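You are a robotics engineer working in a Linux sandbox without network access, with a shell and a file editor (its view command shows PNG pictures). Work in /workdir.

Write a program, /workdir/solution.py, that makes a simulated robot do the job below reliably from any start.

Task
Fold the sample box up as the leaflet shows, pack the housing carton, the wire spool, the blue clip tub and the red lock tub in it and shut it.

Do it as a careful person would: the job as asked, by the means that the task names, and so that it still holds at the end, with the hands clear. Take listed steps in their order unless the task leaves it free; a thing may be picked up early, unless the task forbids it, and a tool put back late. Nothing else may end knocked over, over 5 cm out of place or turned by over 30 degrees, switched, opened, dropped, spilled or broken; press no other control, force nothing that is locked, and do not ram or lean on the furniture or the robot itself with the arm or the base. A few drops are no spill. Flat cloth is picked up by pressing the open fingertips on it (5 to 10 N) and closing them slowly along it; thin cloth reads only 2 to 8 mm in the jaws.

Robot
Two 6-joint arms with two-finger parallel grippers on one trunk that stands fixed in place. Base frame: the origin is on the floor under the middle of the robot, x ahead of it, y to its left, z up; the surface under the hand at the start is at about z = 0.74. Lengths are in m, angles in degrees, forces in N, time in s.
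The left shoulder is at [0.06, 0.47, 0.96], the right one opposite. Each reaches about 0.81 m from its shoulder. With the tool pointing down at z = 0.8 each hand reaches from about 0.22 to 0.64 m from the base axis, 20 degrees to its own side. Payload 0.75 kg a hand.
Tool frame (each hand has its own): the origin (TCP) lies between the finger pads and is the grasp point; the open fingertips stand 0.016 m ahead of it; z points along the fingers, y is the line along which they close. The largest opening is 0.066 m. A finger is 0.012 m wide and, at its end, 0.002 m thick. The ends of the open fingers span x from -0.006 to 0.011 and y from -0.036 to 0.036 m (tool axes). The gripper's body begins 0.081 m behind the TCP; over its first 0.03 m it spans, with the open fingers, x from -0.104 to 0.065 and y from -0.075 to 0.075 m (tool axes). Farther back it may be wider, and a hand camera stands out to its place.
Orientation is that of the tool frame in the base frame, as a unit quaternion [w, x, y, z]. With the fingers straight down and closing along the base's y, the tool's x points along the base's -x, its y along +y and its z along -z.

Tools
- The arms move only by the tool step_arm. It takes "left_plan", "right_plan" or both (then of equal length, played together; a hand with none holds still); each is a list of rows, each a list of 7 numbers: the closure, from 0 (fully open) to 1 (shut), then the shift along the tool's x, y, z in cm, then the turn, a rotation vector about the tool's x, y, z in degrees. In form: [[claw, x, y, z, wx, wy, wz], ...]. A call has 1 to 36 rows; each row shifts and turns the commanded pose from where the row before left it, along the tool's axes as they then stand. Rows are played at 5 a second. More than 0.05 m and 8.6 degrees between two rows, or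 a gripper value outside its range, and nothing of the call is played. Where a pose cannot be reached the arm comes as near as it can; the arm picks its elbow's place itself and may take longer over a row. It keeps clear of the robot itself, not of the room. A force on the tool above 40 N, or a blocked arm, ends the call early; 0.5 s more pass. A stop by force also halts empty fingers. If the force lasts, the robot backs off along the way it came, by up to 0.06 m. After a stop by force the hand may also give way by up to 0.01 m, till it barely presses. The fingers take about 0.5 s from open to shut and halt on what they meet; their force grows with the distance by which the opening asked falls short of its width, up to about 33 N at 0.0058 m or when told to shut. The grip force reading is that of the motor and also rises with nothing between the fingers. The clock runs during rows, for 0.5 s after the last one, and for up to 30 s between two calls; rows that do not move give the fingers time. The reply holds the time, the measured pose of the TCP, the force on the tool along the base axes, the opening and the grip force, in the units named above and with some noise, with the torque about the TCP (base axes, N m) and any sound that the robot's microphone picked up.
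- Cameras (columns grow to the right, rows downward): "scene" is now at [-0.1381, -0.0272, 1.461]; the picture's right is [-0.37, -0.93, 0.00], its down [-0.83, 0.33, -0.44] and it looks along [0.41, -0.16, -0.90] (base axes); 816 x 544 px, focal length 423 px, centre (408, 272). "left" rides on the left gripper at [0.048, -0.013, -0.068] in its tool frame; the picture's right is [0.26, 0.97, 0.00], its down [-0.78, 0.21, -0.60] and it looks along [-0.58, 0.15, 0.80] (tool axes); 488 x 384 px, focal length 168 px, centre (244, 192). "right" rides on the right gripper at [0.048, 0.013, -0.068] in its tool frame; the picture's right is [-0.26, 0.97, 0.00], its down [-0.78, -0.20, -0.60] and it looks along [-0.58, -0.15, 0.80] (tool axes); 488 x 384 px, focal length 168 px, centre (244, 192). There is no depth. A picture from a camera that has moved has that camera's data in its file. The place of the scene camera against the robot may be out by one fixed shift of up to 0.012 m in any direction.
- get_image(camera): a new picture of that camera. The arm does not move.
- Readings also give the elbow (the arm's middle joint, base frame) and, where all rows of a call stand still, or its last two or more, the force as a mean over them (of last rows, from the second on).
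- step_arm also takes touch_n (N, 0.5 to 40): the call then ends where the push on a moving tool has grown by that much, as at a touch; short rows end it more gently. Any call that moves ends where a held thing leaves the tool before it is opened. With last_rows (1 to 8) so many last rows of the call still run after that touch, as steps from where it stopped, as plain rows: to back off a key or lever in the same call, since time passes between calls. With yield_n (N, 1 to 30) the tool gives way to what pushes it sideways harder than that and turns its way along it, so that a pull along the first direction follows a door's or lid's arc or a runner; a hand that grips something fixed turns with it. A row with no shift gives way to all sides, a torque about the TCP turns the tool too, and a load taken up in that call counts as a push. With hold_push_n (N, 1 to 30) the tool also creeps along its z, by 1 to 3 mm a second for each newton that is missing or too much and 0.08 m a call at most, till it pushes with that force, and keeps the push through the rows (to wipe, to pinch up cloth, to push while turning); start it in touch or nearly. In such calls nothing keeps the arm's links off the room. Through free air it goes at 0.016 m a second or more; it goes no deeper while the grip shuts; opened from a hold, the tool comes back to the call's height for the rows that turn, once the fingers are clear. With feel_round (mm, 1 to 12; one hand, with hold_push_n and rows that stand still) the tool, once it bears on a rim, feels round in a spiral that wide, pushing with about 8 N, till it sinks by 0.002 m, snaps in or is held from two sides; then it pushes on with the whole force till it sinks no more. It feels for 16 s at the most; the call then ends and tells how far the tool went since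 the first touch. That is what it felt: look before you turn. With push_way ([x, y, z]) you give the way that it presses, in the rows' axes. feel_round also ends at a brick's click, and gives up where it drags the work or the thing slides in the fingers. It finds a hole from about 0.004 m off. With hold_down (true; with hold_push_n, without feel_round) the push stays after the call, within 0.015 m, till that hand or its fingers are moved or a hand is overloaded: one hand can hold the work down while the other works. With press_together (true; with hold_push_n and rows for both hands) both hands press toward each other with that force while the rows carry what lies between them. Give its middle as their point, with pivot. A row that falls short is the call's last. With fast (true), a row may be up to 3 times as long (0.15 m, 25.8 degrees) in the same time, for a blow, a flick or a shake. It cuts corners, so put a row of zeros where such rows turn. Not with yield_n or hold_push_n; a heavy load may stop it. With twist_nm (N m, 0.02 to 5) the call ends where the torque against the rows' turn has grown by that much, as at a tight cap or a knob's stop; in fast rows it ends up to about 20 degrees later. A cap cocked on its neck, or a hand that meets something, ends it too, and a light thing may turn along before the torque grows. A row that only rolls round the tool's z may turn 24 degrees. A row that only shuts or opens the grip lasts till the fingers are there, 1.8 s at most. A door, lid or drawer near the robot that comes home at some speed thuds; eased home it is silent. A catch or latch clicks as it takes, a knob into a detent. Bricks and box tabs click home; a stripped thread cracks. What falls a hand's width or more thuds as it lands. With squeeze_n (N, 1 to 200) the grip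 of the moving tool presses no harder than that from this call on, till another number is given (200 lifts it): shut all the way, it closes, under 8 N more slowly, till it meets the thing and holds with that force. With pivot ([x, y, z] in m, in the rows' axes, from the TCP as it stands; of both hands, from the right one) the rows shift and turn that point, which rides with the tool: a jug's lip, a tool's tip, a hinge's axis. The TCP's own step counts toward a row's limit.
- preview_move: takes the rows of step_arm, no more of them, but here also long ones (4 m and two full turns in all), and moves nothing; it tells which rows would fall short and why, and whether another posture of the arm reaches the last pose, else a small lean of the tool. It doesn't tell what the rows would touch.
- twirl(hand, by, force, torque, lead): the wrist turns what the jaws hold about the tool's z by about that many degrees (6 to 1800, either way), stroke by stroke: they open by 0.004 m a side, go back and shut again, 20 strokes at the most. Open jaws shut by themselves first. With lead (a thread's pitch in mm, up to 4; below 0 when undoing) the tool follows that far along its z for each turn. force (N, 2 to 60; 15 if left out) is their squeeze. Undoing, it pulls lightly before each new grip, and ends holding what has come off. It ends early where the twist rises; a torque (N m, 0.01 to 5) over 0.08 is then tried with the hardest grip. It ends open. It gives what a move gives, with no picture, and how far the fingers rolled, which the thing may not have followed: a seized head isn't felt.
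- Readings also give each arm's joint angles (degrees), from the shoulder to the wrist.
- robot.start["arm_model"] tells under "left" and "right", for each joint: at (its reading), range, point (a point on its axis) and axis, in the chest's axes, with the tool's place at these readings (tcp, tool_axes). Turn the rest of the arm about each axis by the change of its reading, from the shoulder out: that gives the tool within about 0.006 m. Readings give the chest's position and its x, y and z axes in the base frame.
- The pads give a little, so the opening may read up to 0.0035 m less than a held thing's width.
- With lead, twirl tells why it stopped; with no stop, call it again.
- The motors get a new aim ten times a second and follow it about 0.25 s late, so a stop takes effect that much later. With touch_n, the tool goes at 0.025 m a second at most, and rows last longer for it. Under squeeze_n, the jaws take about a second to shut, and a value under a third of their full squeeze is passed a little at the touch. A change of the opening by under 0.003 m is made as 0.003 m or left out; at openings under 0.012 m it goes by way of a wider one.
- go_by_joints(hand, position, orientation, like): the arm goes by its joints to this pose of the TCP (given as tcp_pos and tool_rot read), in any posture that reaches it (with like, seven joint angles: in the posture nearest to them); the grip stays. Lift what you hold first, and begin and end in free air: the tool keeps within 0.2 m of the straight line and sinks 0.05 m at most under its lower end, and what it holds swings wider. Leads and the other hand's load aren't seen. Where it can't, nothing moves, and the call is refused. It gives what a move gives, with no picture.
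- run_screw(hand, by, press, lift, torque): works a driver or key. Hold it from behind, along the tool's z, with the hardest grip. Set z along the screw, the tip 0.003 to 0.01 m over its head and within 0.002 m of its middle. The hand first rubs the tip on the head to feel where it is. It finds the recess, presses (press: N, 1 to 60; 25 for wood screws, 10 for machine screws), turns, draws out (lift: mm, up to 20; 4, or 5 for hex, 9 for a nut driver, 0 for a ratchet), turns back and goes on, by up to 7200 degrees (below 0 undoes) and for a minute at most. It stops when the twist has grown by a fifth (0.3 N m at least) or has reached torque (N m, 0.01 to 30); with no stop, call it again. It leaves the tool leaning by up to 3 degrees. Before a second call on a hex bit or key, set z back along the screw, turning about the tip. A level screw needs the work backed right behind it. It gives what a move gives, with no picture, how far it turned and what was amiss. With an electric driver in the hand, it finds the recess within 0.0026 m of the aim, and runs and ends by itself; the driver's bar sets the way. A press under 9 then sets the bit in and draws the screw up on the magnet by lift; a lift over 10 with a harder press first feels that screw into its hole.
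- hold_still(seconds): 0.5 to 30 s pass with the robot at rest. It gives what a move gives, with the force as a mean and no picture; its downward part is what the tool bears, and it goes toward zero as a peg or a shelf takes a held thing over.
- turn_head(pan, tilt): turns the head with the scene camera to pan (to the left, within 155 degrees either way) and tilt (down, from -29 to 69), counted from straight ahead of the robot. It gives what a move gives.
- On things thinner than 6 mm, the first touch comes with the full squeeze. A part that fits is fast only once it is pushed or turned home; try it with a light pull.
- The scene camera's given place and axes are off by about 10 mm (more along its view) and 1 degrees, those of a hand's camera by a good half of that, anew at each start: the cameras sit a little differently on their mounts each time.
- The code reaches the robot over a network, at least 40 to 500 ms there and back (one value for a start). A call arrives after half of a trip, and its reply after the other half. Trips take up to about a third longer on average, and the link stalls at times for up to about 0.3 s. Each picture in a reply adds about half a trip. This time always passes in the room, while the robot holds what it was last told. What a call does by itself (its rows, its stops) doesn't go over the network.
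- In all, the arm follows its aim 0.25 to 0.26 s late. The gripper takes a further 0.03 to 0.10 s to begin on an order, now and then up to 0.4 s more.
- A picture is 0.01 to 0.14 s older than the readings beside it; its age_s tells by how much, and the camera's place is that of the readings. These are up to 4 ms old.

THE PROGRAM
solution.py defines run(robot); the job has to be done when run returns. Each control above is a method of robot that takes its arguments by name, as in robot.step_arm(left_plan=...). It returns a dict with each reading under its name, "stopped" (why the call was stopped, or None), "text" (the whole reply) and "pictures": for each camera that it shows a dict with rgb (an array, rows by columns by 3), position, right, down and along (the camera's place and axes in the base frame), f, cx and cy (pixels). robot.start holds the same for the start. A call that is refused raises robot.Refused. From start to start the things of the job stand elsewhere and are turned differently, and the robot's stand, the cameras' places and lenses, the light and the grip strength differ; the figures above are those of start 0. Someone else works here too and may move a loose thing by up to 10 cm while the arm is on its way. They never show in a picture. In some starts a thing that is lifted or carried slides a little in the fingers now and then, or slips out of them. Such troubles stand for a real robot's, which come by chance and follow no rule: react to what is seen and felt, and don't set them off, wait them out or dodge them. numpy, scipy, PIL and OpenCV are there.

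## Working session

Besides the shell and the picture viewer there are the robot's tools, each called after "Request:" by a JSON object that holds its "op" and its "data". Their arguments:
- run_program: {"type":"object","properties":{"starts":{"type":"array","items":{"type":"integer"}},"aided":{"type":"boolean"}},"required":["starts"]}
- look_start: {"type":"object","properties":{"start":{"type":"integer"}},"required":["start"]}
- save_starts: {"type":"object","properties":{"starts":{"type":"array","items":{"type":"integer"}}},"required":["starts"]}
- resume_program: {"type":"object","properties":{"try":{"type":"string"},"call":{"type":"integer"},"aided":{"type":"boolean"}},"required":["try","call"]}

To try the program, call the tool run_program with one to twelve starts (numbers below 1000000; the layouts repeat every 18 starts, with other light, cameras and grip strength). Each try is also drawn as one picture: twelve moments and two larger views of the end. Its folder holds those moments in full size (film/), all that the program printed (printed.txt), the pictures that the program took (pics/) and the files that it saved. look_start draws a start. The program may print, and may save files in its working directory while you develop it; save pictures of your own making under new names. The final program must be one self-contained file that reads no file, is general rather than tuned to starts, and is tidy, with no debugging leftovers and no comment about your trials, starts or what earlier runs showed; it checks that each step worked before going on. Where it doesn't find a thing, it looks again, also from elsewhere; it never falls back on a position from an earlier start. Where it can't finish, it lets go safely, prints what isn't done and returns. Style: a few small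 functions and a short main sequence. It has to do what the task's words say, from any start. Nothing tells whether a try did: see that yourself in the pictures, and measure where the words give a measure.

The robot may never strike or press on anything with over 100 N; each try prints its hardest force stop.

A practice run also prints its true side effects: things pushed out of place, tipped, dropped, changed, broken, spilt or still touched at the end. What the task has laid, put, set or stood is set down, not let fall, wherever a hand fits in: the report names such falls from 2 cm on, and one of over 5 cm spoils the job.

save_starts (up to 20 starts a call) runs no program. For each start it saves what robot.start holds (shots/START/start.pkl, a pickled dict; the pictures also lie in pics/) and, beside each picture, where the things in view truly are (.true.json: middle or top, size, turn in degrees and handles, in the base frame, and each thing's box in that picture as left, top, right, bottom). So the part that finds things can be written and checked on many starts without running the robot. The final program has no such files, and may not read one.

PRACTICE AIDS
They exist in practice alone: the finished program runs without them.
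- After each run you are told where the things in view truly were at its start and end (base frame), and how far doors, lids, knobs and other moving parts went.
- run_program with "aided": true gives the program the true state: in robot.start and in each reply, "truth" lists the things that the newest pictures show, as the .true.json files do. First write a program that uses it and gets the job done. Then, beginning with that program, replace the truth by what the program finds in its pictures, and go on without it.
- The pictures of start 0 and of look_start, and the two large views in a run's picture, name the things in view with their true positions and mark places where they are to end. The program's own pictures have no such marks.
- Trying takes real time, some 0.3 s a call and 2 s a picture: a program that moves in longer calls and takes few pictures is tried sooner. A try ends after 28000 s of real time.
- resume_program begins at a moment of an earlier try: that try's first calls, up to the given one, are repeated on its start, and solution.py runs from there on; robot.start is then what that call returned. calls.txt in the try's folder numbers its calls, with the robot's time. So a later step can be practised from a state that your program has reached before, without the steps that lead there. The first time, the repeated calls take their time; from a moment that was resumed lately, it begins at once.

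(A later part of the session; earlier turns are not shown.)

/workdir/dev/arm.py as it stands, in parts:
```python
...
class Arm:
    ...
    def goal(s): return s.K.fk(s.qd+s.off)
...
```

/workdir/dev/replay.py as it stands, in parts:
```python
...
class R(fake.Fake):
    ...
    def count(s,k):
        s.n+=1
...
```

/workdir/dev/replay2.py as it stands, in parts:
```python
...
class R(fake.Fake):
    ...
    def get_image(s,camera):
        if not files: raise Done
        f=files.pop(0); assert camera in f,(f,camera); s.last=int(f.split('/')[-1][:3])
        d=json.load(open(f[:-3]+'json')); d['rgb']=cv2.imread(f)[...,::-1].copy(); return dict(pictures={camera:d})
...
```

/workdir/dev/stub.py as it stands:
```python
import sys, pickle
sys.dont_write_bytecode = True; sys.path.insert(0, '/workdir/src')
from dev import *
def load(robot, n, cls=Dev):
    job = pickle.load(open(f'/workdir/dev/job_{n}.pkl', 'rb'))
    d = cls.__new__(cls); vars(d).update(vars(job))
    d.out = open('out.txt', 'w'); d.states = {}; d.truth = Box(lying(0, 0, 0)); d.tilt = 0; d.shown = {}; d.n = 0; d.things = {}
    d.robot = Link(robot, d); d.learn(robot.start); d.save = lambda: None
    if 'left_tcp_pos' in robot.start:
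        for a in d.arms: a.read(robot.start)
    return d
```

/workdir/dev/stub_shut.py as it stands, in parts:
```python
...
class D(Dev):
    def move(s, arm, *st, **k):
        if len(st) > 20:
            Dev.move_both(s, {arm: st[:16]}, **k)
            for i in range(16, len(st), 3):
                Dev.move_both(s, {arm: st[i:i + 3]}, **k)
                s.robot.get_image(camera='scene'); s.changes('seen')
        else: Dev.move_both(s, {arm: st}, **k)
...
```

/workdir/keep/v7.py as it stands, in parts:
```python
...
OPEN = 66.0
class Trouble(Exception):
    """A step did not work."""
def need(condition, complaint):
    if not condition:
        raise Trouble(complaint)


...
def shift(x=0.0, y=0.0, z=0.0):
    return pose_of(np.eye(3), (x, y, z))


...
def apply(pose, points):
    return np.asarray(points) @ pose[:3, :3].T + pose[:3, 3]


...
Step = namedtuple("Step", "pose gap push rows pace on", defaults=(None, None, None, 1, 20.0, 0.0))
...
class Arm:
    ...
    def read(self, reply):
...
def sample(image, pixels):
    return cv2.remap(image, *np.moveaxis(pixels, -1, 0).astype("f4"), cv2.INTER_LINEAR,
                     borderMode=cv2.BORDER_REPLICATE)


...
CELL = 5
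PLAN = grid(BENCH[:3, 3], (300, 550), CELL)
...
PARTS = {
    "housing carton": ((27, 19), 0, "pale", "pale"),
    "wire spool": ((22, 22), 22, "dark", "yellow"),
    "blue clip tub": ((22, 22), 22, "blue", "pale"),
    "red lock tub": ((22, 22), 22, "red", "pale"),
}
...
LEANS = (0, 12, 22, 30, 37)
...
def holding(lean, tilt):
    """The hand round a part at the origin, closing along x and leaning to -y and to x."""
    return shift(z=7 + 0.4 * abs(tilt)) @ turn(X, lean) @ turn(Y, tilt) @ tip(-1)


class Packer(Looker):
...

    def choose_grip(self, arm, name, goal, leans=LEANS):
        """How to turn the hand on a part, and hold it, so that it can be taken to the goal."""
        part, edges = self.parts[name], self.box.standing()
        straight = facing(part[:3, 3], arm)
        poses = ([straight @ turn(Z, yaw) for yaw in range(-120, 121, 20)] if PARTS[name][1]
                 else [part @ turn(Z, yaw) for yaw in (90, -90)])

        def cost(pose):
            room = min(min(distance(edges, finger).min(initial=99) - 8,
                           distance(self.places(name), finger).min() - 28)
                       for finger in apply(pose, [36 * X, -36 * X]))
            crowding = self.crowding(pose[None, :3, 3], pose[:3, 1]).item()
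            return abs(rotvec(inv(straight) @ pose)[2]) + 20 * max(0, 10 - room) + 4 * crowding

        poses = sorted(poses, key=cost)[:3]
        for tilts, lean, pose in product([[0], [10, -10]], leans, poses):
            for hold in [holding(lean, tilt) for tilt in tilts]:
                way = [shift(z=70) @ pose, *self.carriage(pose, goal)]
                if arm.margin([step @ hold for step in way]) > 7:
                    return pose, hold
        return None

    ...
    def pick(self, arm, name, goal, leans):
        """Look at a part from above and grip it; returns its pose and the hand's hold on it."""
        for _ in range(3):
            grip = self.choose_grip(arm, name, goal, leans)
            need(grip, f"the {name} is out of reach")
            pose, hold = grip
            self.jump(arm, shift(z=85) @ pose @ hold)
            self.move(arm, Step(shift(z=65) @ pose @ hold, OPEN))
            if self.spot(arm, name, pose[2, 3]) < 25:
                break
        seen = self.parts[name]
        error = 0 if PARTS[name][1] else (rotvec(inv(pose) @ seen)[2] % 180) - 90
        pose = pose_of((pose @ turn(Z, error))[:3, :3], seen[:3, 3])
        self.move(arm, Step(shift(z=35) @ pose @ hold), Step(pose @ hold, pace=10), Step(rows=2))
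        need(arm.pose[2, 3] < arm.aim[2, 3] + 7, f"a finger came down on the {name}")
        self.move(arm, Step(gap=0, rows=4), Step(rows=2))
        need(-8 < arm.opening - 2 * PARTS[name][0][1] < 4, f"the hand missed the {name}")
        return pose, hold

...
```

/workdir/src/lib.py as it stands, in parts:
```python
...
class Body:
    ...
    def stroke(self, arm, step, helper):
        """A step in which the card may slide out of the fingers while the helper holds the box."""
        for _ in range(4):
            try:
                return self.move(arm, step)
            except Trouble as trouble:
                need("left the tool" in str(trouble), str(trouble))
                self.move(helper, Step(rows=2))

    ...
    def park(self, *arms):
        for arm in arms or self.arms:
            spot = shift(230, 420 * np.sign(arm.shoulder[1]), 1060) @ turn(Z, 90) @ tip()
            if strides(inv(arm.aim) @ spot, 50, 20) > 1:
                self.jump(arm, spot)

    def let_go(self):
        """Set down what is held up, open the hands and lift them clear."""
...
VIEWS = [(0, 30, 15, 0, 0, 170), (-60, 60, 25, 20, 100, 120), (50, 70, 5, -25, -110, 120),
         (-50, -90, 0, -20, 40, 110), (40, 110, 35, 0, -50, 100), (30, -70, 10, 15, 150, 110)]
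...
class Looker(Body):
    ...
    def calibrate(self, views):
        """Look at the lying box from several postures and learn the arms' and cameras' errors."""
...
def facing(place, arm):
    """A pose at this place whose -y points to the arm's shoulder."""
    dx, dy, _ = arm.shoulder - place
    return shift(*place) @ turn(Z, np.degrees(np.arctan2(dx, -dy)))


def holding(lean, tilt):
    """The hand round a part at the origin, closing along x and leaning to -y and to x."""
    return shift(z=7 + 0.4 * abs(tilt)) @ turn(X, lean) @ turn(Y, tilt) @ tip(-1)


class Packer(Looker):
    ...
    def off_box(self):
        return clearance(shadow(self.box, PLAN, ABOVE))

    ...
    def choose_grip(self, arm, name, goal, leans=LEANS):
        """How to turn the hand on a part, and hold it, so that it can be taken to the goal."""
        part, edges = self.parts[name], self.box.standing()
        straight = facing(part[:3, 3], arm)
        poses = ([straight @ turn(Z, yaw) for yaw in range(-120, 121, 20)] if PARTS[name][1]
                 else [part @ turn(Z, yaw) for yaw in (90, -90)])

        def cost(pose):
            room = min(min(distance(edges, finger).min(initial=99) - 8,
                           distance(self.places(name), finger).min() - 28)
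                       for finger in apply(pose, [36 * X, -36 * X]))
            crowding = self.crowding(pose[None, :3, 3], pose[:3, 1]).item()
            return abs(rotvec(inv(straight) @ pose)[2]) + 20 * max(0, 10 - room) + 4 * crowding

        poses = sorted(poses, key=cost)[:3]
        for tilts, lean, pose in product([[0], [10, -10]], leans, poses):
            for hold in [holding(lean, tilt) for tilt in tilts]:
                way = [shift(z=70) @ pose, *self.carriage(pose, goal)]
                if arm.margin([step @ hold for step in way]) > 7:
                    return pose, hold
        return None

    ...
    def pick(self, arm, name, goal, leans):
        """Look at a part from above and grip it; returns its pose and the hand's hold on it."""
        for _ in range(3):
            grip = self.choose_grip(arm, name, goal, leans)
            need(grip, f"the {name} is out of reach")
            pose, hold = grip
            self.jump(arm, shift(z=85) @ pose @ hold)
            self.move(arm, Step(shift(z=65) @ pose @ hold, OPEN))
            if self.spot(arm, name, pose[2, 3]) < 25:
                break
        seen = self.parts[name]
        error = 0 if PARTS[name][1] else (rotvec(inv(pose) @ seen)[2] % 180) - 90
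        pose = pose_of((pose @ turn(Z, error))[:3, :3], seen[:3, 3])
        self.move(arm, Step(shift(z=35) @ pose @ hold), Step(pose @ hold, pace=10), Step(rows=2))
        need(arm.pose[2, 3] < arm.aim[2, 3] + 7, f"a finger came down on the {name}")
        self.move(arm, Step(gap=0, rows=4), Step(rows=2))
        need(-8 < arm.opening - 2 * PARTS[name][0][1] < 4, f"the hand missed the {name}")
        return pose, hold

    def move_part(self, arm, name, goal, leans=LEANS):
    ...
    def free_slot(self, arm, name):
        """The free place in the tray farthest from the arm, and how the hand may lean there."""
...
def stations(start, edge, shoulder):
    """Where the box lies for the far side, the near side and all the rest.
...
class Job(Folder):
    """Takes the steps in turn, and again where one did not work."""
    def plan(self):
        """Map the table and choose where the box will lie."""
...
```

View /workdir/v/b.png

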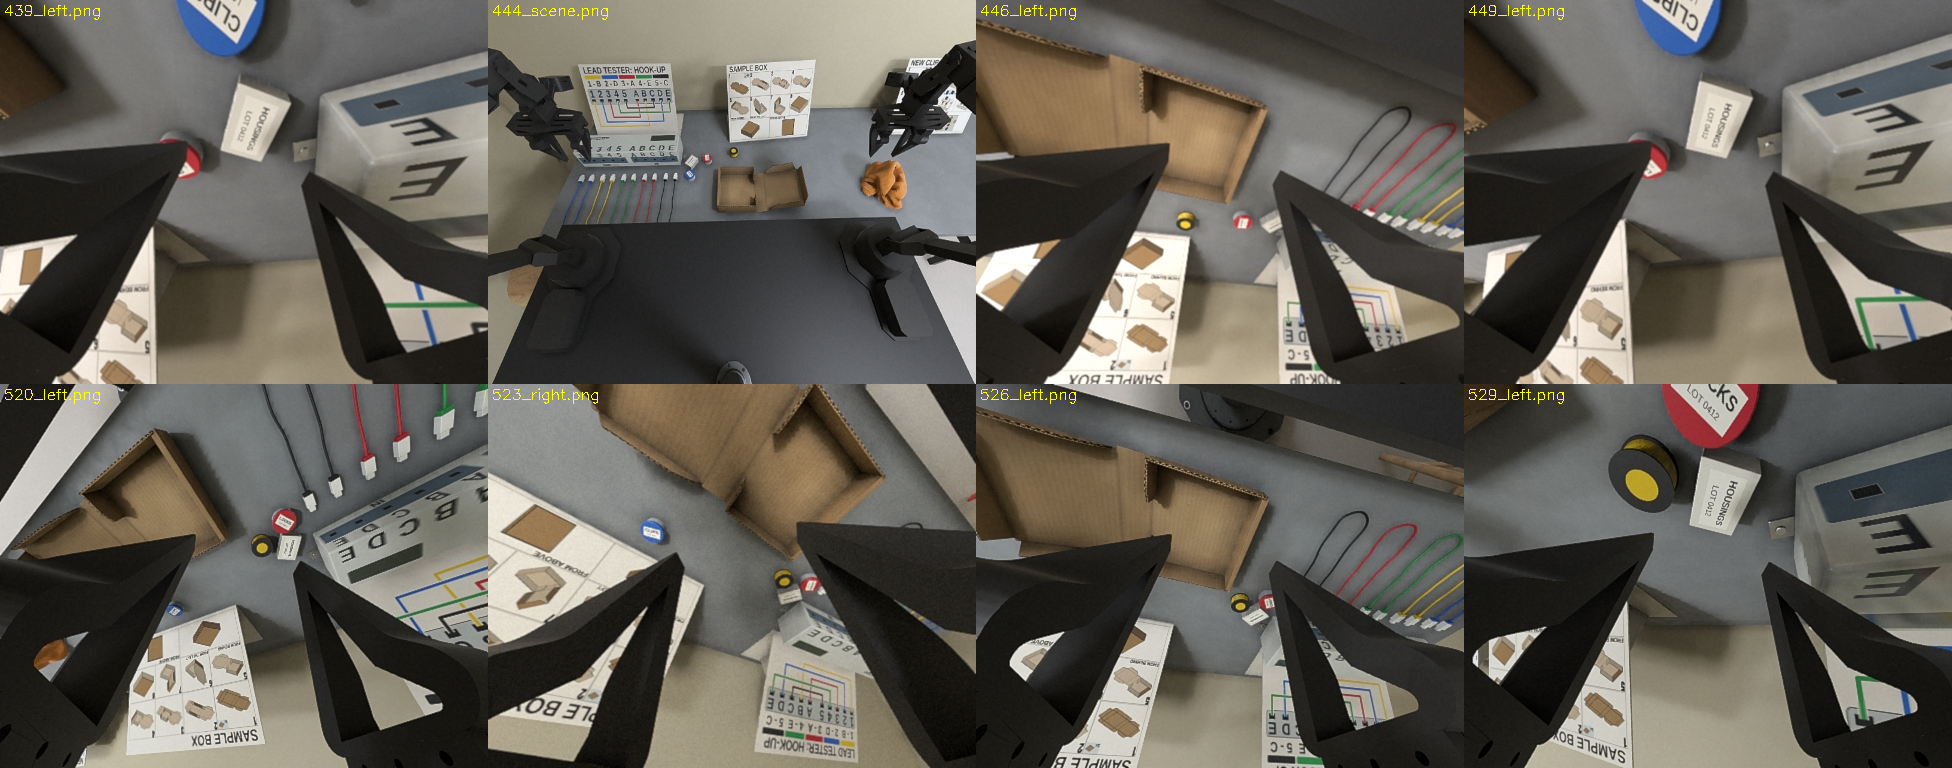

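```bash
cd /workdir && grep -n "shunned\|^PARTS\|^LEANS\|^OPEN\|^HEIGHT" keep/v7.py; grep -n -A7 "^PARTS" keep/v7.py; sed -n '/^def steps/,$p' keep/v7.py; grep -n -A22 "    def pack" keep/v7.py; grep -n -A6 "^def tip\|^def facing\|^def lying" keep/v7.py
python3 - <<'E'
s=open('keep/v7.py').read()
def rep(a,b):
    global s
    assert s.count(a)==1,a
    s=s.replace(a,b)
rep('''    def choose_grip(self, arm, name, goal, leans=LEANS):
''','''    def roomier_side(self, pose):
        """1 or -1: the way along the pose's x that leads away from bulky things."""
        cells = (apply(pose, [45 * X, -45 * X]) - PLAN[0, 0])[..., 1::-1] / CELL
        ahead, behind = sample(self.headroom, cells)
        return 1 if ahead > behind else -1

    def choose_grip(self, arm, name, goal, leans=LEANS):
''')
rep('''        for tilts, lean, pose in product([[0], [10, -10]], leans, poses):
            for hold in [holding(lean, tilt) for tilt in tilts]:
''','''        cramped = name in self.cramped
        choices = [[15], [8], [0], [-10]] if cramped else [[0], [10, -10]]
        for tilts, lean, pose in product(choices, leans, poses):
            side = self.roomier_side(pose) if cramped else 1
            for hold in [holding(lean, side * tilt) for tilt in tilts]:
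''')
rep('''        self.move(arm, Step(shift(z=35) @ pose @ hold), Step(pose @ hold, pace=10), Step(rows=2))
        need(arm.pose[2, 3] < arm.aim[2, 3] + 7, f"a finger came down on the {name}")
''','''        gap = min(OPEN, 2 * PARTS[name][0][1] + 20) if name in self.cramped else None
        self.move(arm, Step(shift(z=35) @ pose @ hold, gap), Step(pose @ hold, pace=10),
                  Step(rows=2))
        if arm.pose[2, 3] > arm.aim[2, 3] + 7:
            self.cramped ^= {name}
            raise Trouble(f"the hand did not get down round the {name}")
''')
open('keep/v8.py','w').write(s)
E
grep -n -A8 "^class Step" keep/v8.py; head -12 dev/stub_shut.py
```

```text
17:OPEN = 66.0
694:HEIGHT = 22.0
696:PARTS = {
858:        self.scene_error, self.shunned, self.creased, self.sought = np.eye(4), [], set(), {}
996:LEANS = (0, 12, 22, 30, 37)
1094:            self.shunned.append(goal[:3, 3])
1104:        apart = np.min([distance(PLAN, place) for place in self.places(name) + self.shunned], 0)
696:PARTS = {
697-    "housing carton": ((27, 19), 0, "pale", "pale"),
698-    "wire spool": ((22, 22), 22, "dark", "yellow"),
699-    "blue clip tub": ((22, 22), 22, "blue", "pale"),
700-    "red lock tub": ((22, 22), 22, "red", "pale"),
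701-}
702-
703-
def steps(job):
    """The job's steps: what each is for, how it is done, where, and which creases it bends."""
    return [
        ("find the box", lambda: job.calibrate(VIEWS)),
        ("find the parts", job.plan),
        ("fold up the far side", lambda: job.fold_side("far side", -55, -1, job.stations[1].pose),
         0, any_rest("far side")),
        ("fold up the near side", lambda: job.fold_side("near side", 45, 1, job.stations[2].pose),
         1, any_rest("near side")),
        ("measure the box again", lambda: job.calibrate(VIEWS[1:5]), 2),
        ("square the sides and fold in the back ears",
         lambda: job.fold_pinned(job.right, SIDES + BACK_EARS, job.left, 160),
         2, *map(any_rest, BACK_EARS)),
        ("fold in the front ears", lambda: job.fold_pinned(job.left, FRONT_EARS, job.right, -200),
         2, *map(any_rest, FRONT_EARS)),
        ("fold and lock the front wall", job.fold_front, 2, FRONT_RESTS),
        ("fold the back wall, the wings and the flap", job.fold_lid,
         2, LID_RESTS, *map(any_rest, LID_PARTS)),
        ("pack the parts", job.pack, 2),
        ("shut the lid", job.shut, 2, LID_RESTS, any_rest("flap")),
    ]


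def run(robot):
    job = Job(robot, robot.start)
    to_do = steps(job)
    try:
        while to_do:
            job.attempt(*to_do[0][1:])
            to_do.pop(0)
        print("The box is folded, packed and shut.")
    except (Trouble, robot.Refused):
        print("Not done:", "; ".join(step[0] for step in to_do))
    job.let_go()
    with suppress(Trouble):
        job.park()
1168:    def pack(self):
1169-        """Put the parts in the tray, one after the other."""
1170-        self.inspect(self.left, 20)
1171-        self.headroom = np.minimum(self.headroom, self.off_box() + 15)
1172-        for _ in range(3 * len(PARTS)):
1173-            if self.loose():
1174-                self.stow(self.loose()[0])
1175-        need(not self.loose(), f"not in the box: {', '.join(self.loose())}")
1176-        self.packed = True
1177-
1178-
1179-# ---------------------------------------------------------------- folding
1180-
1181-SIDES = ["near side", "far side"]
1182-FRONT_EARS = ["far front ear", "near front ear"]
1183-BACK_EARS = ["near back ear", "far back ear"]
1184-WINGS = ["far wing", "near wing"]
1185-LID_PARTS = WINGS + ["flap"]
1186-
1187-
1188-def pinching(panel, reach, along=0.0, camera=1, slant=0.0):
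1189-    """The hand taking a panel by its faces, its fingertips `reach` from the hinge."""
1190-    return panel @ shift(reach, along) @ turn(Z, slant) @ turn(Y, 90) @ tip(camera)
87:def tip(camera=1, finger=0.0):
88-    """The hand pointing down, closing along x, with a fingertip place at the origin.
89-
90-    camera: the side (+y or -y) its camera is on; finger: that place's x from the jaws' middle.
91-    """
92-    axes = np.c_[camera * Y, camera * X, -Z]
93-    return shift(-finger) @ pose_of(axes, 0) @ shift(-3.4, 0, -16)
--
380:def lying(x, y, yaw):
381-    return shift(x, y, TABLE + CARD / 2) @ turn(Z, yaw)
382-
383-
384-def levelled(pose):
385-    return lying(*pose[:2, 3], rotvec(pose)[2])
386-
--
1000:def facing(place, arm):
1001-    """A pose at this place whose -y points to the arm's shoulder."""
1002-    dx, dy, _ = arm.shoulder - place
1003-    return shift(*place) @ turn(Z, np.degrees(np.arctan2(dx, -dy)))
1004-
1005-
1006-def holding(lean, tilt):
import sys; sys.dont_write_bytecode = True; sys.path.insert(0, '/workdir/dev')
from stub import *
class D(Dev):
    def move(s, arm, *st, **k):
        if len(st) > 20:
            Dev.move_both(s, {arm: st[:16]}, **k)
            for i in range(16, len(st), 3):
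                Dev.move_both(s, {arm: st[i:i + 3]}, **k)
                s.robot.get_image(camera='scene'); s.changes('seen')
        else: Dev.move_both(s, {arm: st}, **k)
def run(robot):
    d = load(robot, START, D)
```

```bash
cd /workdir && python3 - <<'E'
s=open('keep/v8.py').read()
def rep(a,b):
    global s
    assert s.count(a)==1,a
    s=s.replace(a,b)
rep('''        self.scene_error, self.shunned, self.creased, self.sought = np.eye(4), [], set(), {}
''','''        self.scene_error, self.shunned, self.creased, self.sought = np.eye(4), [], set(), {}
        self.cramped = set()
''')
rep('shift(z=7 + 0.4 * abs(tilt))','shift(z=7 + min(4, 0.4 * abs(tilt)))')
rep('''f"the hand missed the {name}")
''','''f"the hand missed the {name}")
        self.cramped.discard(name)
''')
rep('''        """How to turn the hand on a part, and hold it, so that it can be taken to the goal."""
''','''        """How to turn the hand on a part, and hold it, so that it can be taken to the goal.

        Where the hand did not get down round the part, it leans away from bulky things.
        """
''')
open('keep/v8.py','w').write(s)
E
cat > solution.py <<'E'
import sys; sys.dont_write_bytecode = True; sys.path.insert(0, '/workdir/keep')
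from v8 import *
def run(robot):
    job = Job(robot, robot.start); name = "housing carton"; arm = job.left
    job.calibrate(VIEWS); job.plan()
    home = job.parts[name][:3, 3].copy()
    place = (487, 186) if home[1] > 52 and home[0] > 294 else (526, 137)
    print('home', home.round(), 'to', place)
    def go(label, xy):
        try:
            job.move_part(arm, name, facing(np.array([*xy, home[2]]), arm)); print(label, 'ok'); return True
        except Trouble as t:
            print(label, 'trouble:', t, 'above aim', round(arm.pose[2, 3] - arm.aim[2, 3], 1), 'cramped', job.cramped)
            robot.get_image(camera='left'); job.let_go(); return False
    if not go('park', place) and not go('park again', place): return
    job.park()
    for i in range(2):
        if i: job.cramped = {name}
        if go(f'fetch {i}', home[:2]):
            if i: break
            go('park 2', place)
    job.park()
E
python3 -c "import solution" && grep -n -A6 "^Step\b\|Step = " keep/v8.py | head -12; sed -n '/    def stow/,/    def pack/p' keep/v8.py
```

```text
113:Step = namedtuple("Step", "pose gap push rows pace on", defaults=(None, None, None, 1, 20.0, 0.0))
114-JOINTS = [0, 1, 3, 4, 5, 6]
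115-ELBOW_UP = np.radians([50, 25, 75, 0, 70, 0])
116-STIFFNESS = 1e3 * np.array([55, 265, 227, 12, 37, 12])
117-HAND = list(product((-104, 65), (-75, 75), (-81, -111)))
118-
119-
    def stow(self, name):
        """Put a part in the tray and see that it lies there, or else bring it nearer."""
        arms = sorted(self.arms, key=lambda arm: self.stretch(name, arm))
        for arm in arms:
            slot, leans = self.free_slot(arm, name)
            if self.choose_grip(arm, name, slot, leans):
                self.move_part(arm, name, slot, leans)
                return self.spot(arm, name, TABLE + CARD, 12)
        need(any(self.relocate(arm, name, distance(PLAN, arm.shoulder) < 590) for arm in arms),
             f"the {name} is out of reach")

    def pack(self):
```

Request:
{"op": "run_program", "data": {"starts": [5409,5508], "aided": true}}

```text
start 5409: the program ran to its end; ended at 126 s after 67 calls; force stops 0; side effects: none; picture: runs/102_start5409/film.png
truly, at the start (base frame, m): sample box middle [0.444, -0.294, 0.741], turned 145.0 degrees; housing carton middle [0.302, 0.057, 0.751], turned 2.0 degrees; sample box inside top [0.443, -0.295, 0.743], turned 145.0 degrees; wire spool middle [0.538, -0.026, 0.751], turned -67.0 degrees; blue clip tub middle [0.299, 0.18, 0.751], turned -149.0 degrees; red lock tub middle [0.502, 0.11, 0.751], turned -172.0 degrees; sample box right side middle [0.353, -0.231, 0.741], turned to 0.0 degrees (shut 90.0, open 0.0); sample box right front ear middle [0.415, -0.143, 0.741], turned to -0.0 degrees (shut 90.0, open 0.0); sample box right back ear middle [0.294, -0.317, 0.741], turned to 0.0 degrees (shut 90.0, open 0.0); sample box front wall middle [0.504, -0.208, 0.741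], turned to -0.0 degrees (shut 90.0, open 0.0); black lead plug middle [0.417, 0.256, 0.746], turned -90.0 degrees; black test lead middle [0.298, 0.279, 0.743]; sample box wall top middle [0.519, -0.186, 0.741], turned to -0.0 degrees (shut 90.0, open 0.0); sample box back wall middle [0.383, -0.38, 0.741], turned to -0.0 degrees (shut 90.0, open 0.0); sample box inner wall middle [0.534, -0.164, 0.741], turned to 0.0 degrees (shut 90.0, open 0.0); black lead plug middle [0.417, 0.302, 0.746], turned -90.0 degrees
truly, at the end (base frame, m): sample box middle [0.444, -0.294, 0.741], turned 145.0 degrees; housing carton middle [0.31, 0.061, 0.751], turned -58.0 degrees; sample box inside top [0.443, -0.295, 0.743], turned 145.0 degrees; wire spool middle [0.538, -0.026, 0.751], turned -67.0 degrees; blue clip tub middle [0.299, 0.18, 0.751], turned -149.0 degrees; red lock tub middle [0.502, 0.11, 0.751], turned -172.0 degrees; sample box right lid wing middle [0.242, -0.408, 0.741], turned to 0.0 degrees (shut 90.0, open 0.0); red test lead middle [0.298, 0.377, 0.743]; sample box lid middle [0.326, -0.462, 0.741], turned to 0.0 degrees (shut 90.0, open 0.0); sample box right back ear middle [0.294, -0.317, 0.741], turned to 0.0 degrees (shut 90.0, open 0.0); sample box lid flap middle [0.272, -0.541, 0.741], turned to 0.0 degrees (shut 90.0, open 0.0); black test lead middle [0.298, 0.279, 0.743]; sample box back wall middle [0.383, -0.38, 0.741], turned to -0.0 degrees (shut 90.0, open 0.0); red lead plug middle [0.417, 0.4, 0.746], turned -90.0 degrees; green lead plug middle [0.417, 0.452, 0.746], turned -90.0 degrees; red lead plug middle [0.417, 0.354, 0.746], turned -90.0 degrees
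truly, parts that move: sample box right side turns from 90 (shut) to 0 (open) degrees: 0 at the start, 0 to 0 on the way, 0 at the end; sample box right front ear turns from 90 (shut) to 0 (open) degrees: -0 at the start, -0 to -0 on the way, -0 at the end; sample box right back ear turns from 90 (shut) to 0 (open) degrees: 0 at the start, 0 to 0 on the way, 0 at the end; sample box front wall turns from 90 (shut) to 0 (open) degrees: -0 at the start, -0 to -0 on the way, -0 at the end; sample box wall top turns from 90 (shut) to 0 (open) degrees: -0 at the start, -0 to -0 on the way, -0 at the end; sample box back wall turns from 90 (shut) to 0 (open) degrees: -0 at the start, -0 to -0 on the way, -0 at the end; sample box inner wall turns from 90 (shut) to 0 (open) degrees: 0 at the start, 0 to 0 on the way, 0 at the end; sample box left side turns from 90 (shut) to 0 (open) degrees: 0 at the start, 0 to 0 on the way, 0 at the end
home [308.  68. 740.] to (487, 186)
park ok
fetch 0 ok
park 2 ok
fetch 1 ok

start 5508: the program ran to its end; ended at 106 s after 55 calls; force stops 0; side effects: none; picture: runs/102_start5508/film.png
truly, at the start (base frame, m): sample box middle [0.339, -0.216, 0.741], turned -167.0 degrees; housing carton middle [0.286, 0.046, 0.751], turned -101.0 degrees; sample box inside top [0.34, -0.218, 0.743], turned -167.0 degrees; wire spool middle [0.492, 0.062, 0.751], turned -16.0 degrees; blue clip tub middle [0.525, -0.127, 0.751], turned 113.0 degrees; red lock tub middle [0.368, 0.114, 0.751], turned 20.0 degrees; black test lead middle [0.348, 0.229, 0.743]; sample box inner wall middle [0.304, -0.062, 0.741], turned to 0.0 degrees (shut 90.0, open 0.0); black lead plug middle [0.467, 0.206, 0.746], turned -90.0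 degrees; sample box wall top middle [0.31, -0.088, 0.741], turned to -0.0 degrees (shut 90.0, open 0.0); sample box left front ear middle [0.423, -0.087, 0.741], turned to -0.0 degrees (shut 90.0, open 0.0); sample box front wall middle [0.316, -0.114, 0.741], turned to -0.0 degrees (shut 90.0, open 0.0); black lead plug middle [0.467, 0.252, 0.746], turned -90.0 degrees; sample box left side middle [0.447, -0.192, 0.741], turned to 0.0 degrees (shut 90.0, open 0.0); sample box back wall middle [0.363, -0.319, 0.741], turned to -0.0 degrees (shut 90.0, open 0.0); sample box right side middle [0.232, -0.241, 0.741], turned to 0.0 degrees (shut 90.0, open 0.0)
truly, at the end (base frame, m): sample box middle [0.339, -0.216, 0.741], turned -167.0 degrees; housing carton middle [0.551, 0.091, 0.751], turned 144.0 degrees; sample box inside top [0.34, -0.218, 0.743], turned -167.0 degrees; wire spool middle [0.492, 0.062, 0.751], turned -16.0 degrees; blue clip tub middle [0.525, -0.127, 0.751], turned 113.0 degrees; red lock tub middle [0.368, 0.114, 0.751], turned 20.0 degrees; sample box right lid wing middle [0.288, -0.442, 0.741], turned to 0.0 degrees (shut 90.0, open 0.0); sample box right back ear middle [0.256, -0.343, 0.741], turned to 0.0 degrees (shut 90.0, open 0.0); red test lead middle [0.348, 0.327, 0.743]; sample box lid middle [0.385, -0.416, 0.741], turned to 0.0 degrees (shut 90.0, open 0.0); sample box back wall middle [0.363, -0.319, 0.741], turned to -0.0 degrees (shut 90.0, open 0.0); sample box right side middle [0.232, -0.241, 0.741], turned to 0.0 degrees (shut 90.0, open 0.0); sample box lid flap middle [0.407, -0.51, 0.741], turned to 0.0 degrees (shut 90.0, open 0.0); black test lead middle [0.348, 0.229, 0.743]; green lead plug middle [0.467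, 0.402, 0.746], turned -90.0 degrees; red lead plug middle [0.467, 0.35, 0.746], turned -90.0 degrees
truly, parts that move: sample box inner wall turns from 90 (shut) to 0 (open) degrees: 0 at the start, 0 to 0 on the way, 0 at the end; sample box wall top turns from 90 (shut) to 0 (open) degrees: -0 at the start, -0 to -0 on the way, -0 at the end; sample box left front ear turns from 90 (shut) to 0 (open) degrees: -0 at the start, -0 to -0 on the way, -0 at the end; sample box front wall turns from 90 (shut) to 0 (open) degrees: -0 at the start, -0 to -0 on the way, -0 at the end; sample box left side turns from 90 (shut) to 0 (open) degrees: 0 at the start, 0 to 0 on the way, 0 at the end; sample box back wall turns from 90 (shut) to 0 (open) degrees: -0 at the start, -0 to -0 on the way, -0 at the end; sample box right side turns from 90 (shut) to 0 (open) degrees: 0 at the start, 0 to 0 on the way, 0 at the end; sample box left back ear turns from 90 (shut) to 0 (open) degrees: 0 at the start, 0 to 0 on the way, 0 at the end
home [266.  58. 740.] to (526, 137)
park ok
fetch 0 trouble: the hand did not get down round the housing carton above aim 30.4 cramped {'housing carton'}
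fetch 1 trouble: the housing carton is out of reach above aim -6.1 cramped {'housing carton'}
```

```bash
cd /workdir && cp solution.py dev/stub_cramped.py && cp keep/v7.py solution.py
```

```text
(no output)
```

```bash
cd /workdir && python3 - <<'E'
import glob,cv2,numpy as np,json
f=sorted(glob.glob('runs/102_start5508/pics/*.png'))[-4:]
g=sorted(glob.glob('runs/102_start5508/film/*'))[-4:]
rows=[]
for fs in (f,g):
    ims=[]
    for x in fs:
        im=cv2.resize(cv2.imread(x),(488,384)); cv2.putText(im,x.split('/')[-1],(3,15),0,.5,(0,255,255),1); ims.append(im)
    rows.append(np.hstack(ims))
cv2.imwrite('v/b.png',np.vstack(rows))
for x in f+['runs/101_start5508/pics/529_left.png','runs/101_start5409/pics/449_left.png']:
    d=json.load(open(x[:-3]+'json')); print(x,np.round(d['position'],3),np.round(d['along'],2))
E
tail -22 runs/102_start5508/calls.txt; sed -n '/    def free_slot/,/    def stow/p' keep/v8.py
```

```text
runs/102_start5508/pics/057_left.png [0.495 0.161 0.892] [ 0.51 -0.31 -0.8 ]
runs/102_start5508/pics/059_left.png [0.492 0.149 0.858] [ 0.54 -0.36 -0.76]
runs/102_start5508/pics/065_left.png [0.489 0.164 0.889] [ 0.5  -0.31 -0.81]
runs/102_start5508/pics/067_left.png [0.49  0.164 0.889] [ 0.5  -0.31 -0.81]
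runs/101_start5508/pics/529_left.png [0.455 0.164 0.872] [ 0.78 -0.38 -0.5 ]
runs/101_start5409/pics/449_left.png [0.423 0.217 0.893] [ 0.68 -0.34 -0.65]
34 62.6 s go_by_joints
35 63.9 s step_arm
36 64.1 s get_image
37 66.8 s step_arm
38 69.2 s step_arm
39 76.1 s step_arm
40 78.0 s step_arm
41 81.4 s step_arm
42 84.1 s go_by_joints
43 86.8 s go_by_joints
44 87.8 s step_arm
45 88.0 s get_image
46 90.7 s step_arm
47 91.0 s get_image
48 93.6 s step_arm
49 95.6 s step_arm
50 97.2 s go_by_joints
51 98.6 s step_arm
52 98.9 s get_image
53 100.0 s get_image
54 103.2 s step_arm
55 106.0 s go_by_joints
    def free_slot(self, arm, name):
        """The free place in the tray farthest from the arm, and how the hand may lean there."""
        side = np.sign(arm.shoulder[1])
        spots = grid((0, -4, CARD / 2), (44, 38), 2).reshape(-1, 3)
        cost = np.min([distance(spots, slot) for slot in SLOTS], 0) + spots @ (-0.02, 0.1 * side, 0)
        for place in apply(inv(self.box.pose), self.places(name)):
            cost += 5 * (60 - distance(spots, place)).clip(0)
        spot = spots[cost.argmin()]
        slot = levelled(self.box.pose) @ shift(*spot) @ turn(Z, 90 + 90 * side)
        return slot, LEANS[:4] if side * spot[1] < -20 else LEANS[:3]

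    def stow(self, name):
```

View /workdir/v/b.png

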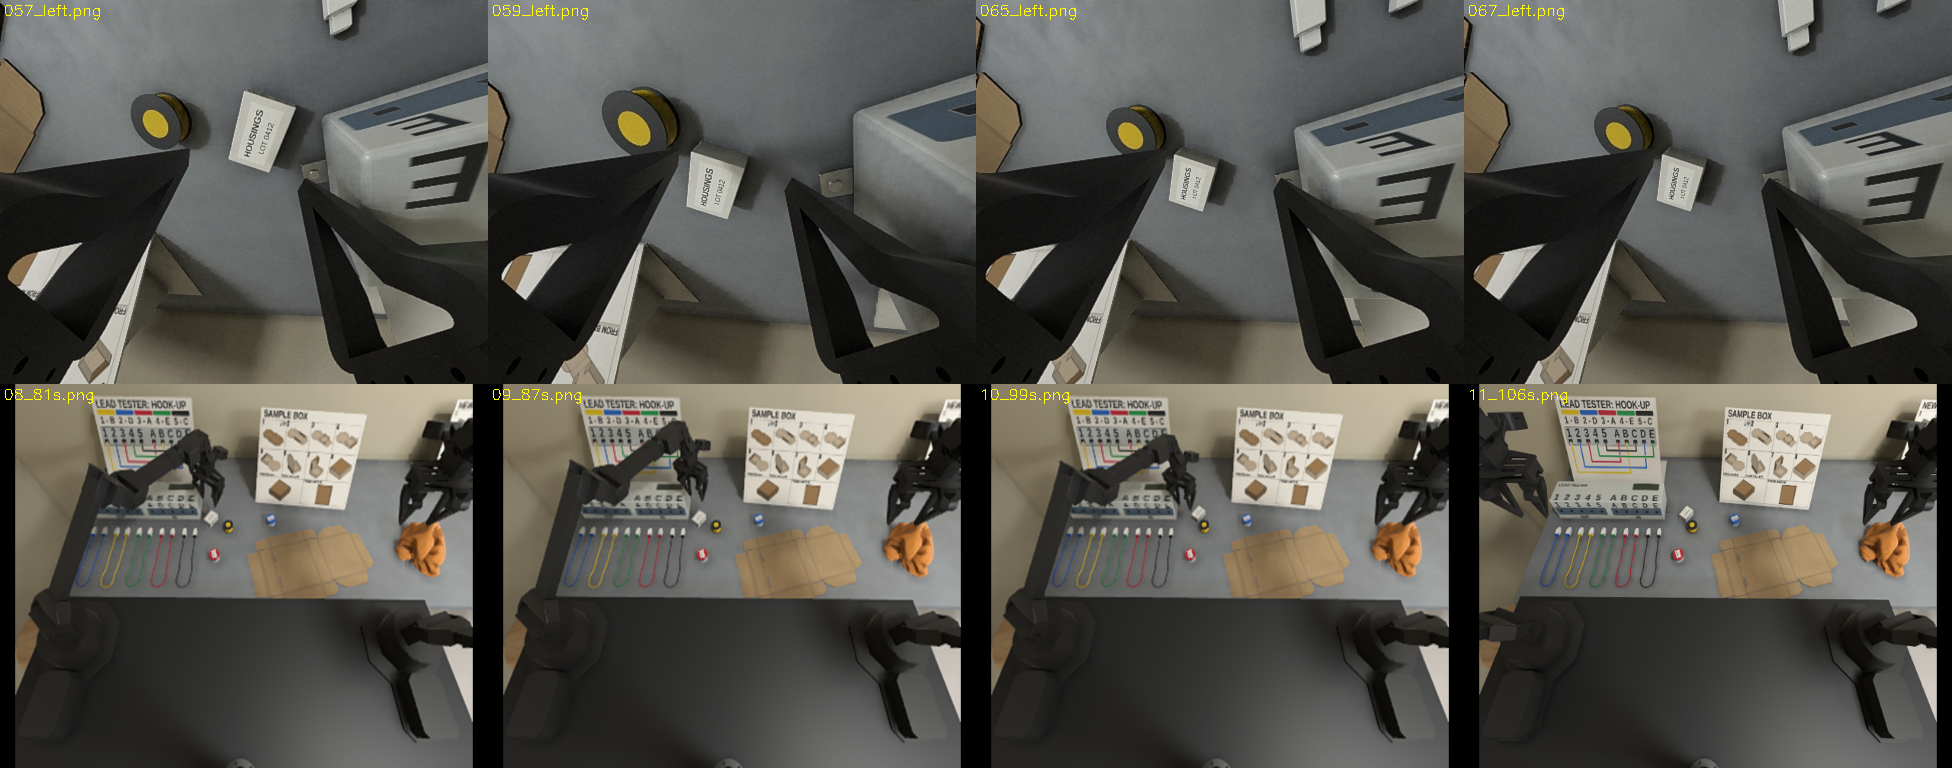

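```bash
cd /workdir && cat > solution.py <<'E'
import sys; sys.dont_write_bytecode = True; sys.path.insert(0, '/workdir/keep')
from v8 import *
def run(robot):
    job = Job(robot, robot.start); name = "housing carton"; arm = job.left
    job.calibrate(VIEWS); job.plan()
    home = job.parts[name][:3, 3].copy()
    place = (489, 190) if home[1] > 52 and home[0] > 294 else (526, 137)
    job.move_part(arm, name, facing(np.array([*place, home[2]]), arm))
    job.box = job.stations[2]
    job.headroom = np.minimum(job.headroom, job.off_box() + 15)
    for i in range(3):
        slot, leans = job.free_slot(arm, name)
        was = name in job.cramped
        try:
            pose, hold = job.pick(arm, name, slot, leans)
            job.move(arm, Step(shift(z=40) @ pose @ hold, pace=12), Step(rows=2))
            print(i, 'cramped', was, 'held, opening', round(arm.opening, 1), 'tool z', (pose @ hold)[:3, 2].round(2), 'at', pose[:3, 3].round())
            robot.get_image(camera='left')
            job.move(arm, Step(shift(z=-1) @ pose @ hold, pace=8), Step(rows=2))
            job.move(arm, Step(gap=arm.opening + 13, rows=3), Step(rows=1), Step(shift(z=80) @ pose @ hold, pace=12), Step(gap=OPEN))
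            if was: break
            job.cramped = {name}
        except Trouble as t:
            print(i, 'cramped', was, 'trouble:', t, 'above aim', round(arm.pose[2, 3] - arm.aim[2, 3], 1), 'tool z', arm.aim[:3, 2].round(2), 'at', job.parts[name][:3, 3].round())
            job.let_go()
    job.park()
E
python3 -c "import solution"
```

```text
(no output)
```

Request:
{"op": "run_program", "data": {"starts": [5409,5508], "aided": true}}

```text
start 5409: the program ran to its end; ended at 96 s after 57 calls; force stops 0; side effects: none; picture: runs/103_start5409/film.png
truly, at the start (base frame, m): sample box middle [0.444, -0.294, 0.741], turned 145.0 degrees; housing carton middle [0.302, 0.057, 0.751], turned 2.0 degrees; sample box inside top [0.443, -0.295, 0.743], turned 145.0 degrees; wire spool middle [0.538, -0.026, 0.751], turned -67.0 degrees; blue clip tub middle [0.299, 0.18, 0.751], turned -149.0 degrees; red lock tub middle [0.502, 0.11, 0.751], turned -172.0 degrees; sample box right side middle [0.353, -0.231, 0.741], turned to 0.0 degrees (shut 90.0, open 0.0); sample box right front ear middle [0.415, -0.143, 0.741], turned to -0.0 degrees (shut 90.0, open 0.0); sample box right back ear middle [0.294, -0.317, 0.741], turned to 0.0 degrees (shut 90.0, open 0.0); sample box front wall middle [0.504, -0.208, 0.741], turned to -0.0 degrees (shut 90.0, open 0.0); black lead plug middle [0.417, 0.256, 0.746], turned -90.0 degrees; black test lead middle [0.298, 0.279, 0.743]; sample box wall top middle [0.519, -0.186, 0.741], turned to -0.0 degrees (shut 90.0, open 0.0); sample box back wall middle [0.383, -0.38, 0.741], turned to -0.0 degrees (shut 90.0, open 0.0); sample box inner wall middle [0.534, -0.164, 0.741], turned to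 0.0 degrees (shut 90.0, open 0.0); black lead plug middle [0.417, 0.302, 0.746], turned -90.0 degrees
truly, at the end (base frame, m): sample box middle [0.444, -0.294, 0.741], turned 145.0 degrees; housing carton middle [0.488, 0.183, 0.751], turned -30.0 degrees; sample box inside top [0.443, -0.295, 0.743], turned 145.0 degrees; wire spool middle [0.538, -0.026, 0.751], turned -67.0 degrees; blue clip tub middle [0.299, 0.18, 0.751], turned -149.0 degrees; red lock tub middle [0.502, 0.11, 0.751], turned -172.0 degrees; sample box right lid wing middle [0.242, -0.408, 0.741], turned to 0.0 degrees (shut 90.0, open 0.0); red test lead middle [0.298, 0.377, 0.743]; sample box lid middle [0.326, -0.462, 0.741], turned to 0.0 degrees (shut 90.0, open 0.0); sample box right back ear middle [0.294, -0.317, 0.741], turned to 0.0 degrees (shut 90.0, open 0.0); sample box lid flap middle [0.272, -0.541, 0.741], turned to 0.0 degrees (shut 90.0, open 0.0); black test lead middle [0.298, 0.279, 0.743]; sample box back wall middle [0.383, -0.38, 0.741], turned to -0.0 degrees (shut 90.0, open 0.0); red lead plug middle [0.417, 0.4, 0.746], turned -90.0 degrees; green lead plug middle [0.417, 0.452, 0.746], turned -90.0 degrees; red lead plug middle [0.417, 0.354, 0.746], turned -90.0 degrees
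truly, parts that move: sample box right side turns from 90 (shut) to 0 (open) degrees: 0 at the start, 0 to 0 on the way, 0 at the end; sample box right front ear turns from 90 (shut) to 0 (open) degrees: -0 at the start, -0 to -0 on the way, -0 at the end; sample box right back ear turns from 90 (shut) to 0 (open) degrees: 0 at the start, 0 to 0 on the way, 0 at the end; sample box front wall turns from 90 (shut) to 0 (open) degrees: -0 at the start, -0 to -0 on the way, -0 at the end; sample box wall top turns from 90 (shut) to 0 (open) degrees: -0 at the start, -0 to -0 on the way, -0 at the end; sample box back wall turns from 90 (shut) to 0 (open) degrees: -0 at the start, -0 to -0 on the way, -0 at the end; sample box inner wall turns from 90 (shut) to 0 (open) degrees: 0 at the start, 0 to 0 on the way, 0 at the end; sample box left side turns from 90 (shut) to 0 (open) degrees: 0 at the start, 0 to 0 on the way, 0 at the end
0 cramped False trouble: the hand did not get down round the housing carton above aim 22.4 tool z [ 0.17 -0.11 -0.98] at [488. 193. 740.]
1 cramped True held, opening 37.8 tool z [ 0.31  0.11 -0.94] at [488. 190. 740.]

start 5508: the program crashed; ended at 76 s after 41 calls; force stops 1, the hardest at 40 N; side effects: none; picture: runs/103_start5508/film.png
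truly, at the start (base frame, m): sample box middle [0.339, -0.216, 0.741], turned -167.0 degrees; housing carton middle [0.286, 0.046, 0.751], turned -101.0 degrees; sample box inside top [0.34, -0.218, 0.743], turned -167.0 degrees; wire spool middle [0.492, 0.062, 0.751], turned -16.0 degrees; blue clip tub middle [0.525, -0.127, 0.751], turned 113.0 degrees; red lock tub middle [0.368, 0.114, 0.751], turned 20.0 degrees; black test lead middle [0.348, 0.229, 0.743]; sample box inner wall middle [0.304, -0.062, 0.741], turned to 0.0 degrees (shut 90.0, open 0.0); black lead plug middle [0.467, 0.206, 0.746], turned -90.0 degrees; sample box wall top middle [0.31, -0.088, 0.741], turned to -0.0 degrees (shut 90.0, open 0.0); sample box left front ear middle [0.423, -0.087, 0.741], turned to -0.0 degrees (shut 90.0, open 0.0); sample box front wall middle [0.316, -0.114, 0.741], turned to -0.0 degrees (shut 90.0, open 0.0); black lead plug middle [0.467, 0.252, 0.746], turned -90.0 degrees; sample box left side middle [0.447, -0.192, 0.741], turned to 0.0 degrees (shut 90.0, open 0.0); sample box back wall middle [0.363, -0.319, 0.741], turned to -0.0 degrees (shut 90.0, open 0.0); sample box right side middle [0.232, -0.241, 0.741], turned to 0.0 degrees (shut 90.0, open 0.0)
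truly, at the end (base frame, m): sample box middle [0.339, -0.216, 0.741], turned -167.0 degrees; housing carton middle [0.531, 0.131, 0.751], turned -34.0 degrees; sample box inside top [0.34, -0.218, 0.743], turned -167.0 degrees; wire spool middle [0.492, 0.062, 0.751], turned -16.0 degrees; blue clip tub middle [0.525, -0.127, 0.751], turned 113.0 degrees; red lock tub middle [0.368, 0.114, 0.751], turned 20.0 degrees; black lead plug middle [0.467, 0.206, 0.746], turned -90.0 degrees; black lead plug middle [0.467, 0.252, 0.746], turned -90.0 degrees; red lead plug middle [0.467, 0.304, 0.746], turned -90.0 degrees; black test lead middle [0.348, 0.229, 0.743]; red lead plug middle [0.467, 0.35, 0.746], turned -90.0 degrees; sample box left front ear middle [0.423, -0.087, 0.741], turned to -0.0 degrees (shut 90.0, open 0.0); red test lead middle [0.348, 0.327, 0.743]; green lead plug middle [0.467, 0.402, 0.746], turned -90.0 degrees; sample box inner wall middle [0.304, -0.062, 0.741], turned to 0.0 degrees (shut 90.0, open 0.0); sample box wall top middle [0.31, -0.088, 0.741], turned to -0.0 degrees (shut 90.0, open 0.0)
truly, parts that move: sample box inner wall turns from 90 (shut) to 0 (open) degrees: 0 at the start, 0 to 0 on the way, 0 at the end; sample box wall top turns from 90 (shut) to 0 (open) degrees: -0 at the start, -0 to -0 on the way, -0 at the end; sample box left front ear turns from 90 (shut) to 0 (open) degrees: -0 at the start, -0 to -0 on the way, -0 at the end; sample box front wall turns from 90 (shut) to 0 (open) degrees: -0 at the start, -0 to -0 on the way, -0 at the end; sample box left side turns from 90 (shut) to 0 (open) degrees: 0 at the start, 0 to 0 on the way, 0 at the end; sample box back wall turns from 90 (shut) to 0 (open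) degrees: -0 at the start, -0 to -0 on the way, -0 at the end; sample box right side turns from 90 (shut) to 0 (open) degrees: 0 at the start, 0 to 0 on the way, 0 at the end; sample box left back ear turns from 90 (shut) to 0 (open) degrees: 0 at the start, 0 to 0 on the way, 0 at the end
Traceback (most recent call last):
  File "solution.py", line 8, in run
    job.move_part(arm, name, facing(np.array([*place, home[2]]), arm))
    ~~~~~~~~~~~~~^^^^^^^^^^^^^^^^^^^^^^^^^^^^^^^^^^^^^^^^^^^^^^^^^^^^^
  File "/workdir/keep/v8.py", line 1116, in move_part
    self.move(arm, Step(gap=arm.opening + 13, rows=3), Step(rows=1),
    ~~~~~~~~~^^^^^^^^^^^^^^^^^^^^^^^^^^^^^^^^^^^^^^^^^^^^^^^^^^^^^^^
  File "/workdir/keep/v8.py", line 284, in move
    self.move_both({arm: steps}, **options)
    ~~~~~~~~~~~~~~^^^^^^^^^^^^^^^^^^^^^^^^^
  File "/workdir/keep/v8.py", line 300, in move_both
    self.take(self.robot.step_arm(**part, **options), plans)
    ~~~~~~~~~^^^^^^^^^^^^^^^^^^^^^^^^^^^^^^^^^^^^^^^^^^^^^^^
  File "/workdir/keep/v8.py", line 264, in take
    raise Trouble(reply["stopped"])
v8.Trouble: stopped in row 4 (left hand): the force on the tool passed its limit at 40 N (the readings are from after the stop); the commanded pose is now the measured one
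```

```bash
cd /workdir && cp solution.py dev/stub_cramped2.py && cp keep/v7.py solution.py
```

```text
(no output)
```

```bash
cd /workdir && python3 - <<'E'
s=open('dev/stub_cramped2.py').read()
a="    job.move_part(arm, name, facing(np.array([*place, home[2]]), arm))\n"
s=s.replace(a,"    try:\n    "+a+"    except Trouble as t:\n        print('parking:', t); job.let_go()\n").replace("range(3)","range(4)")
open('solution.py','w').write(s)
E
python3 -c "import solution"
```

```text
(no output)
```

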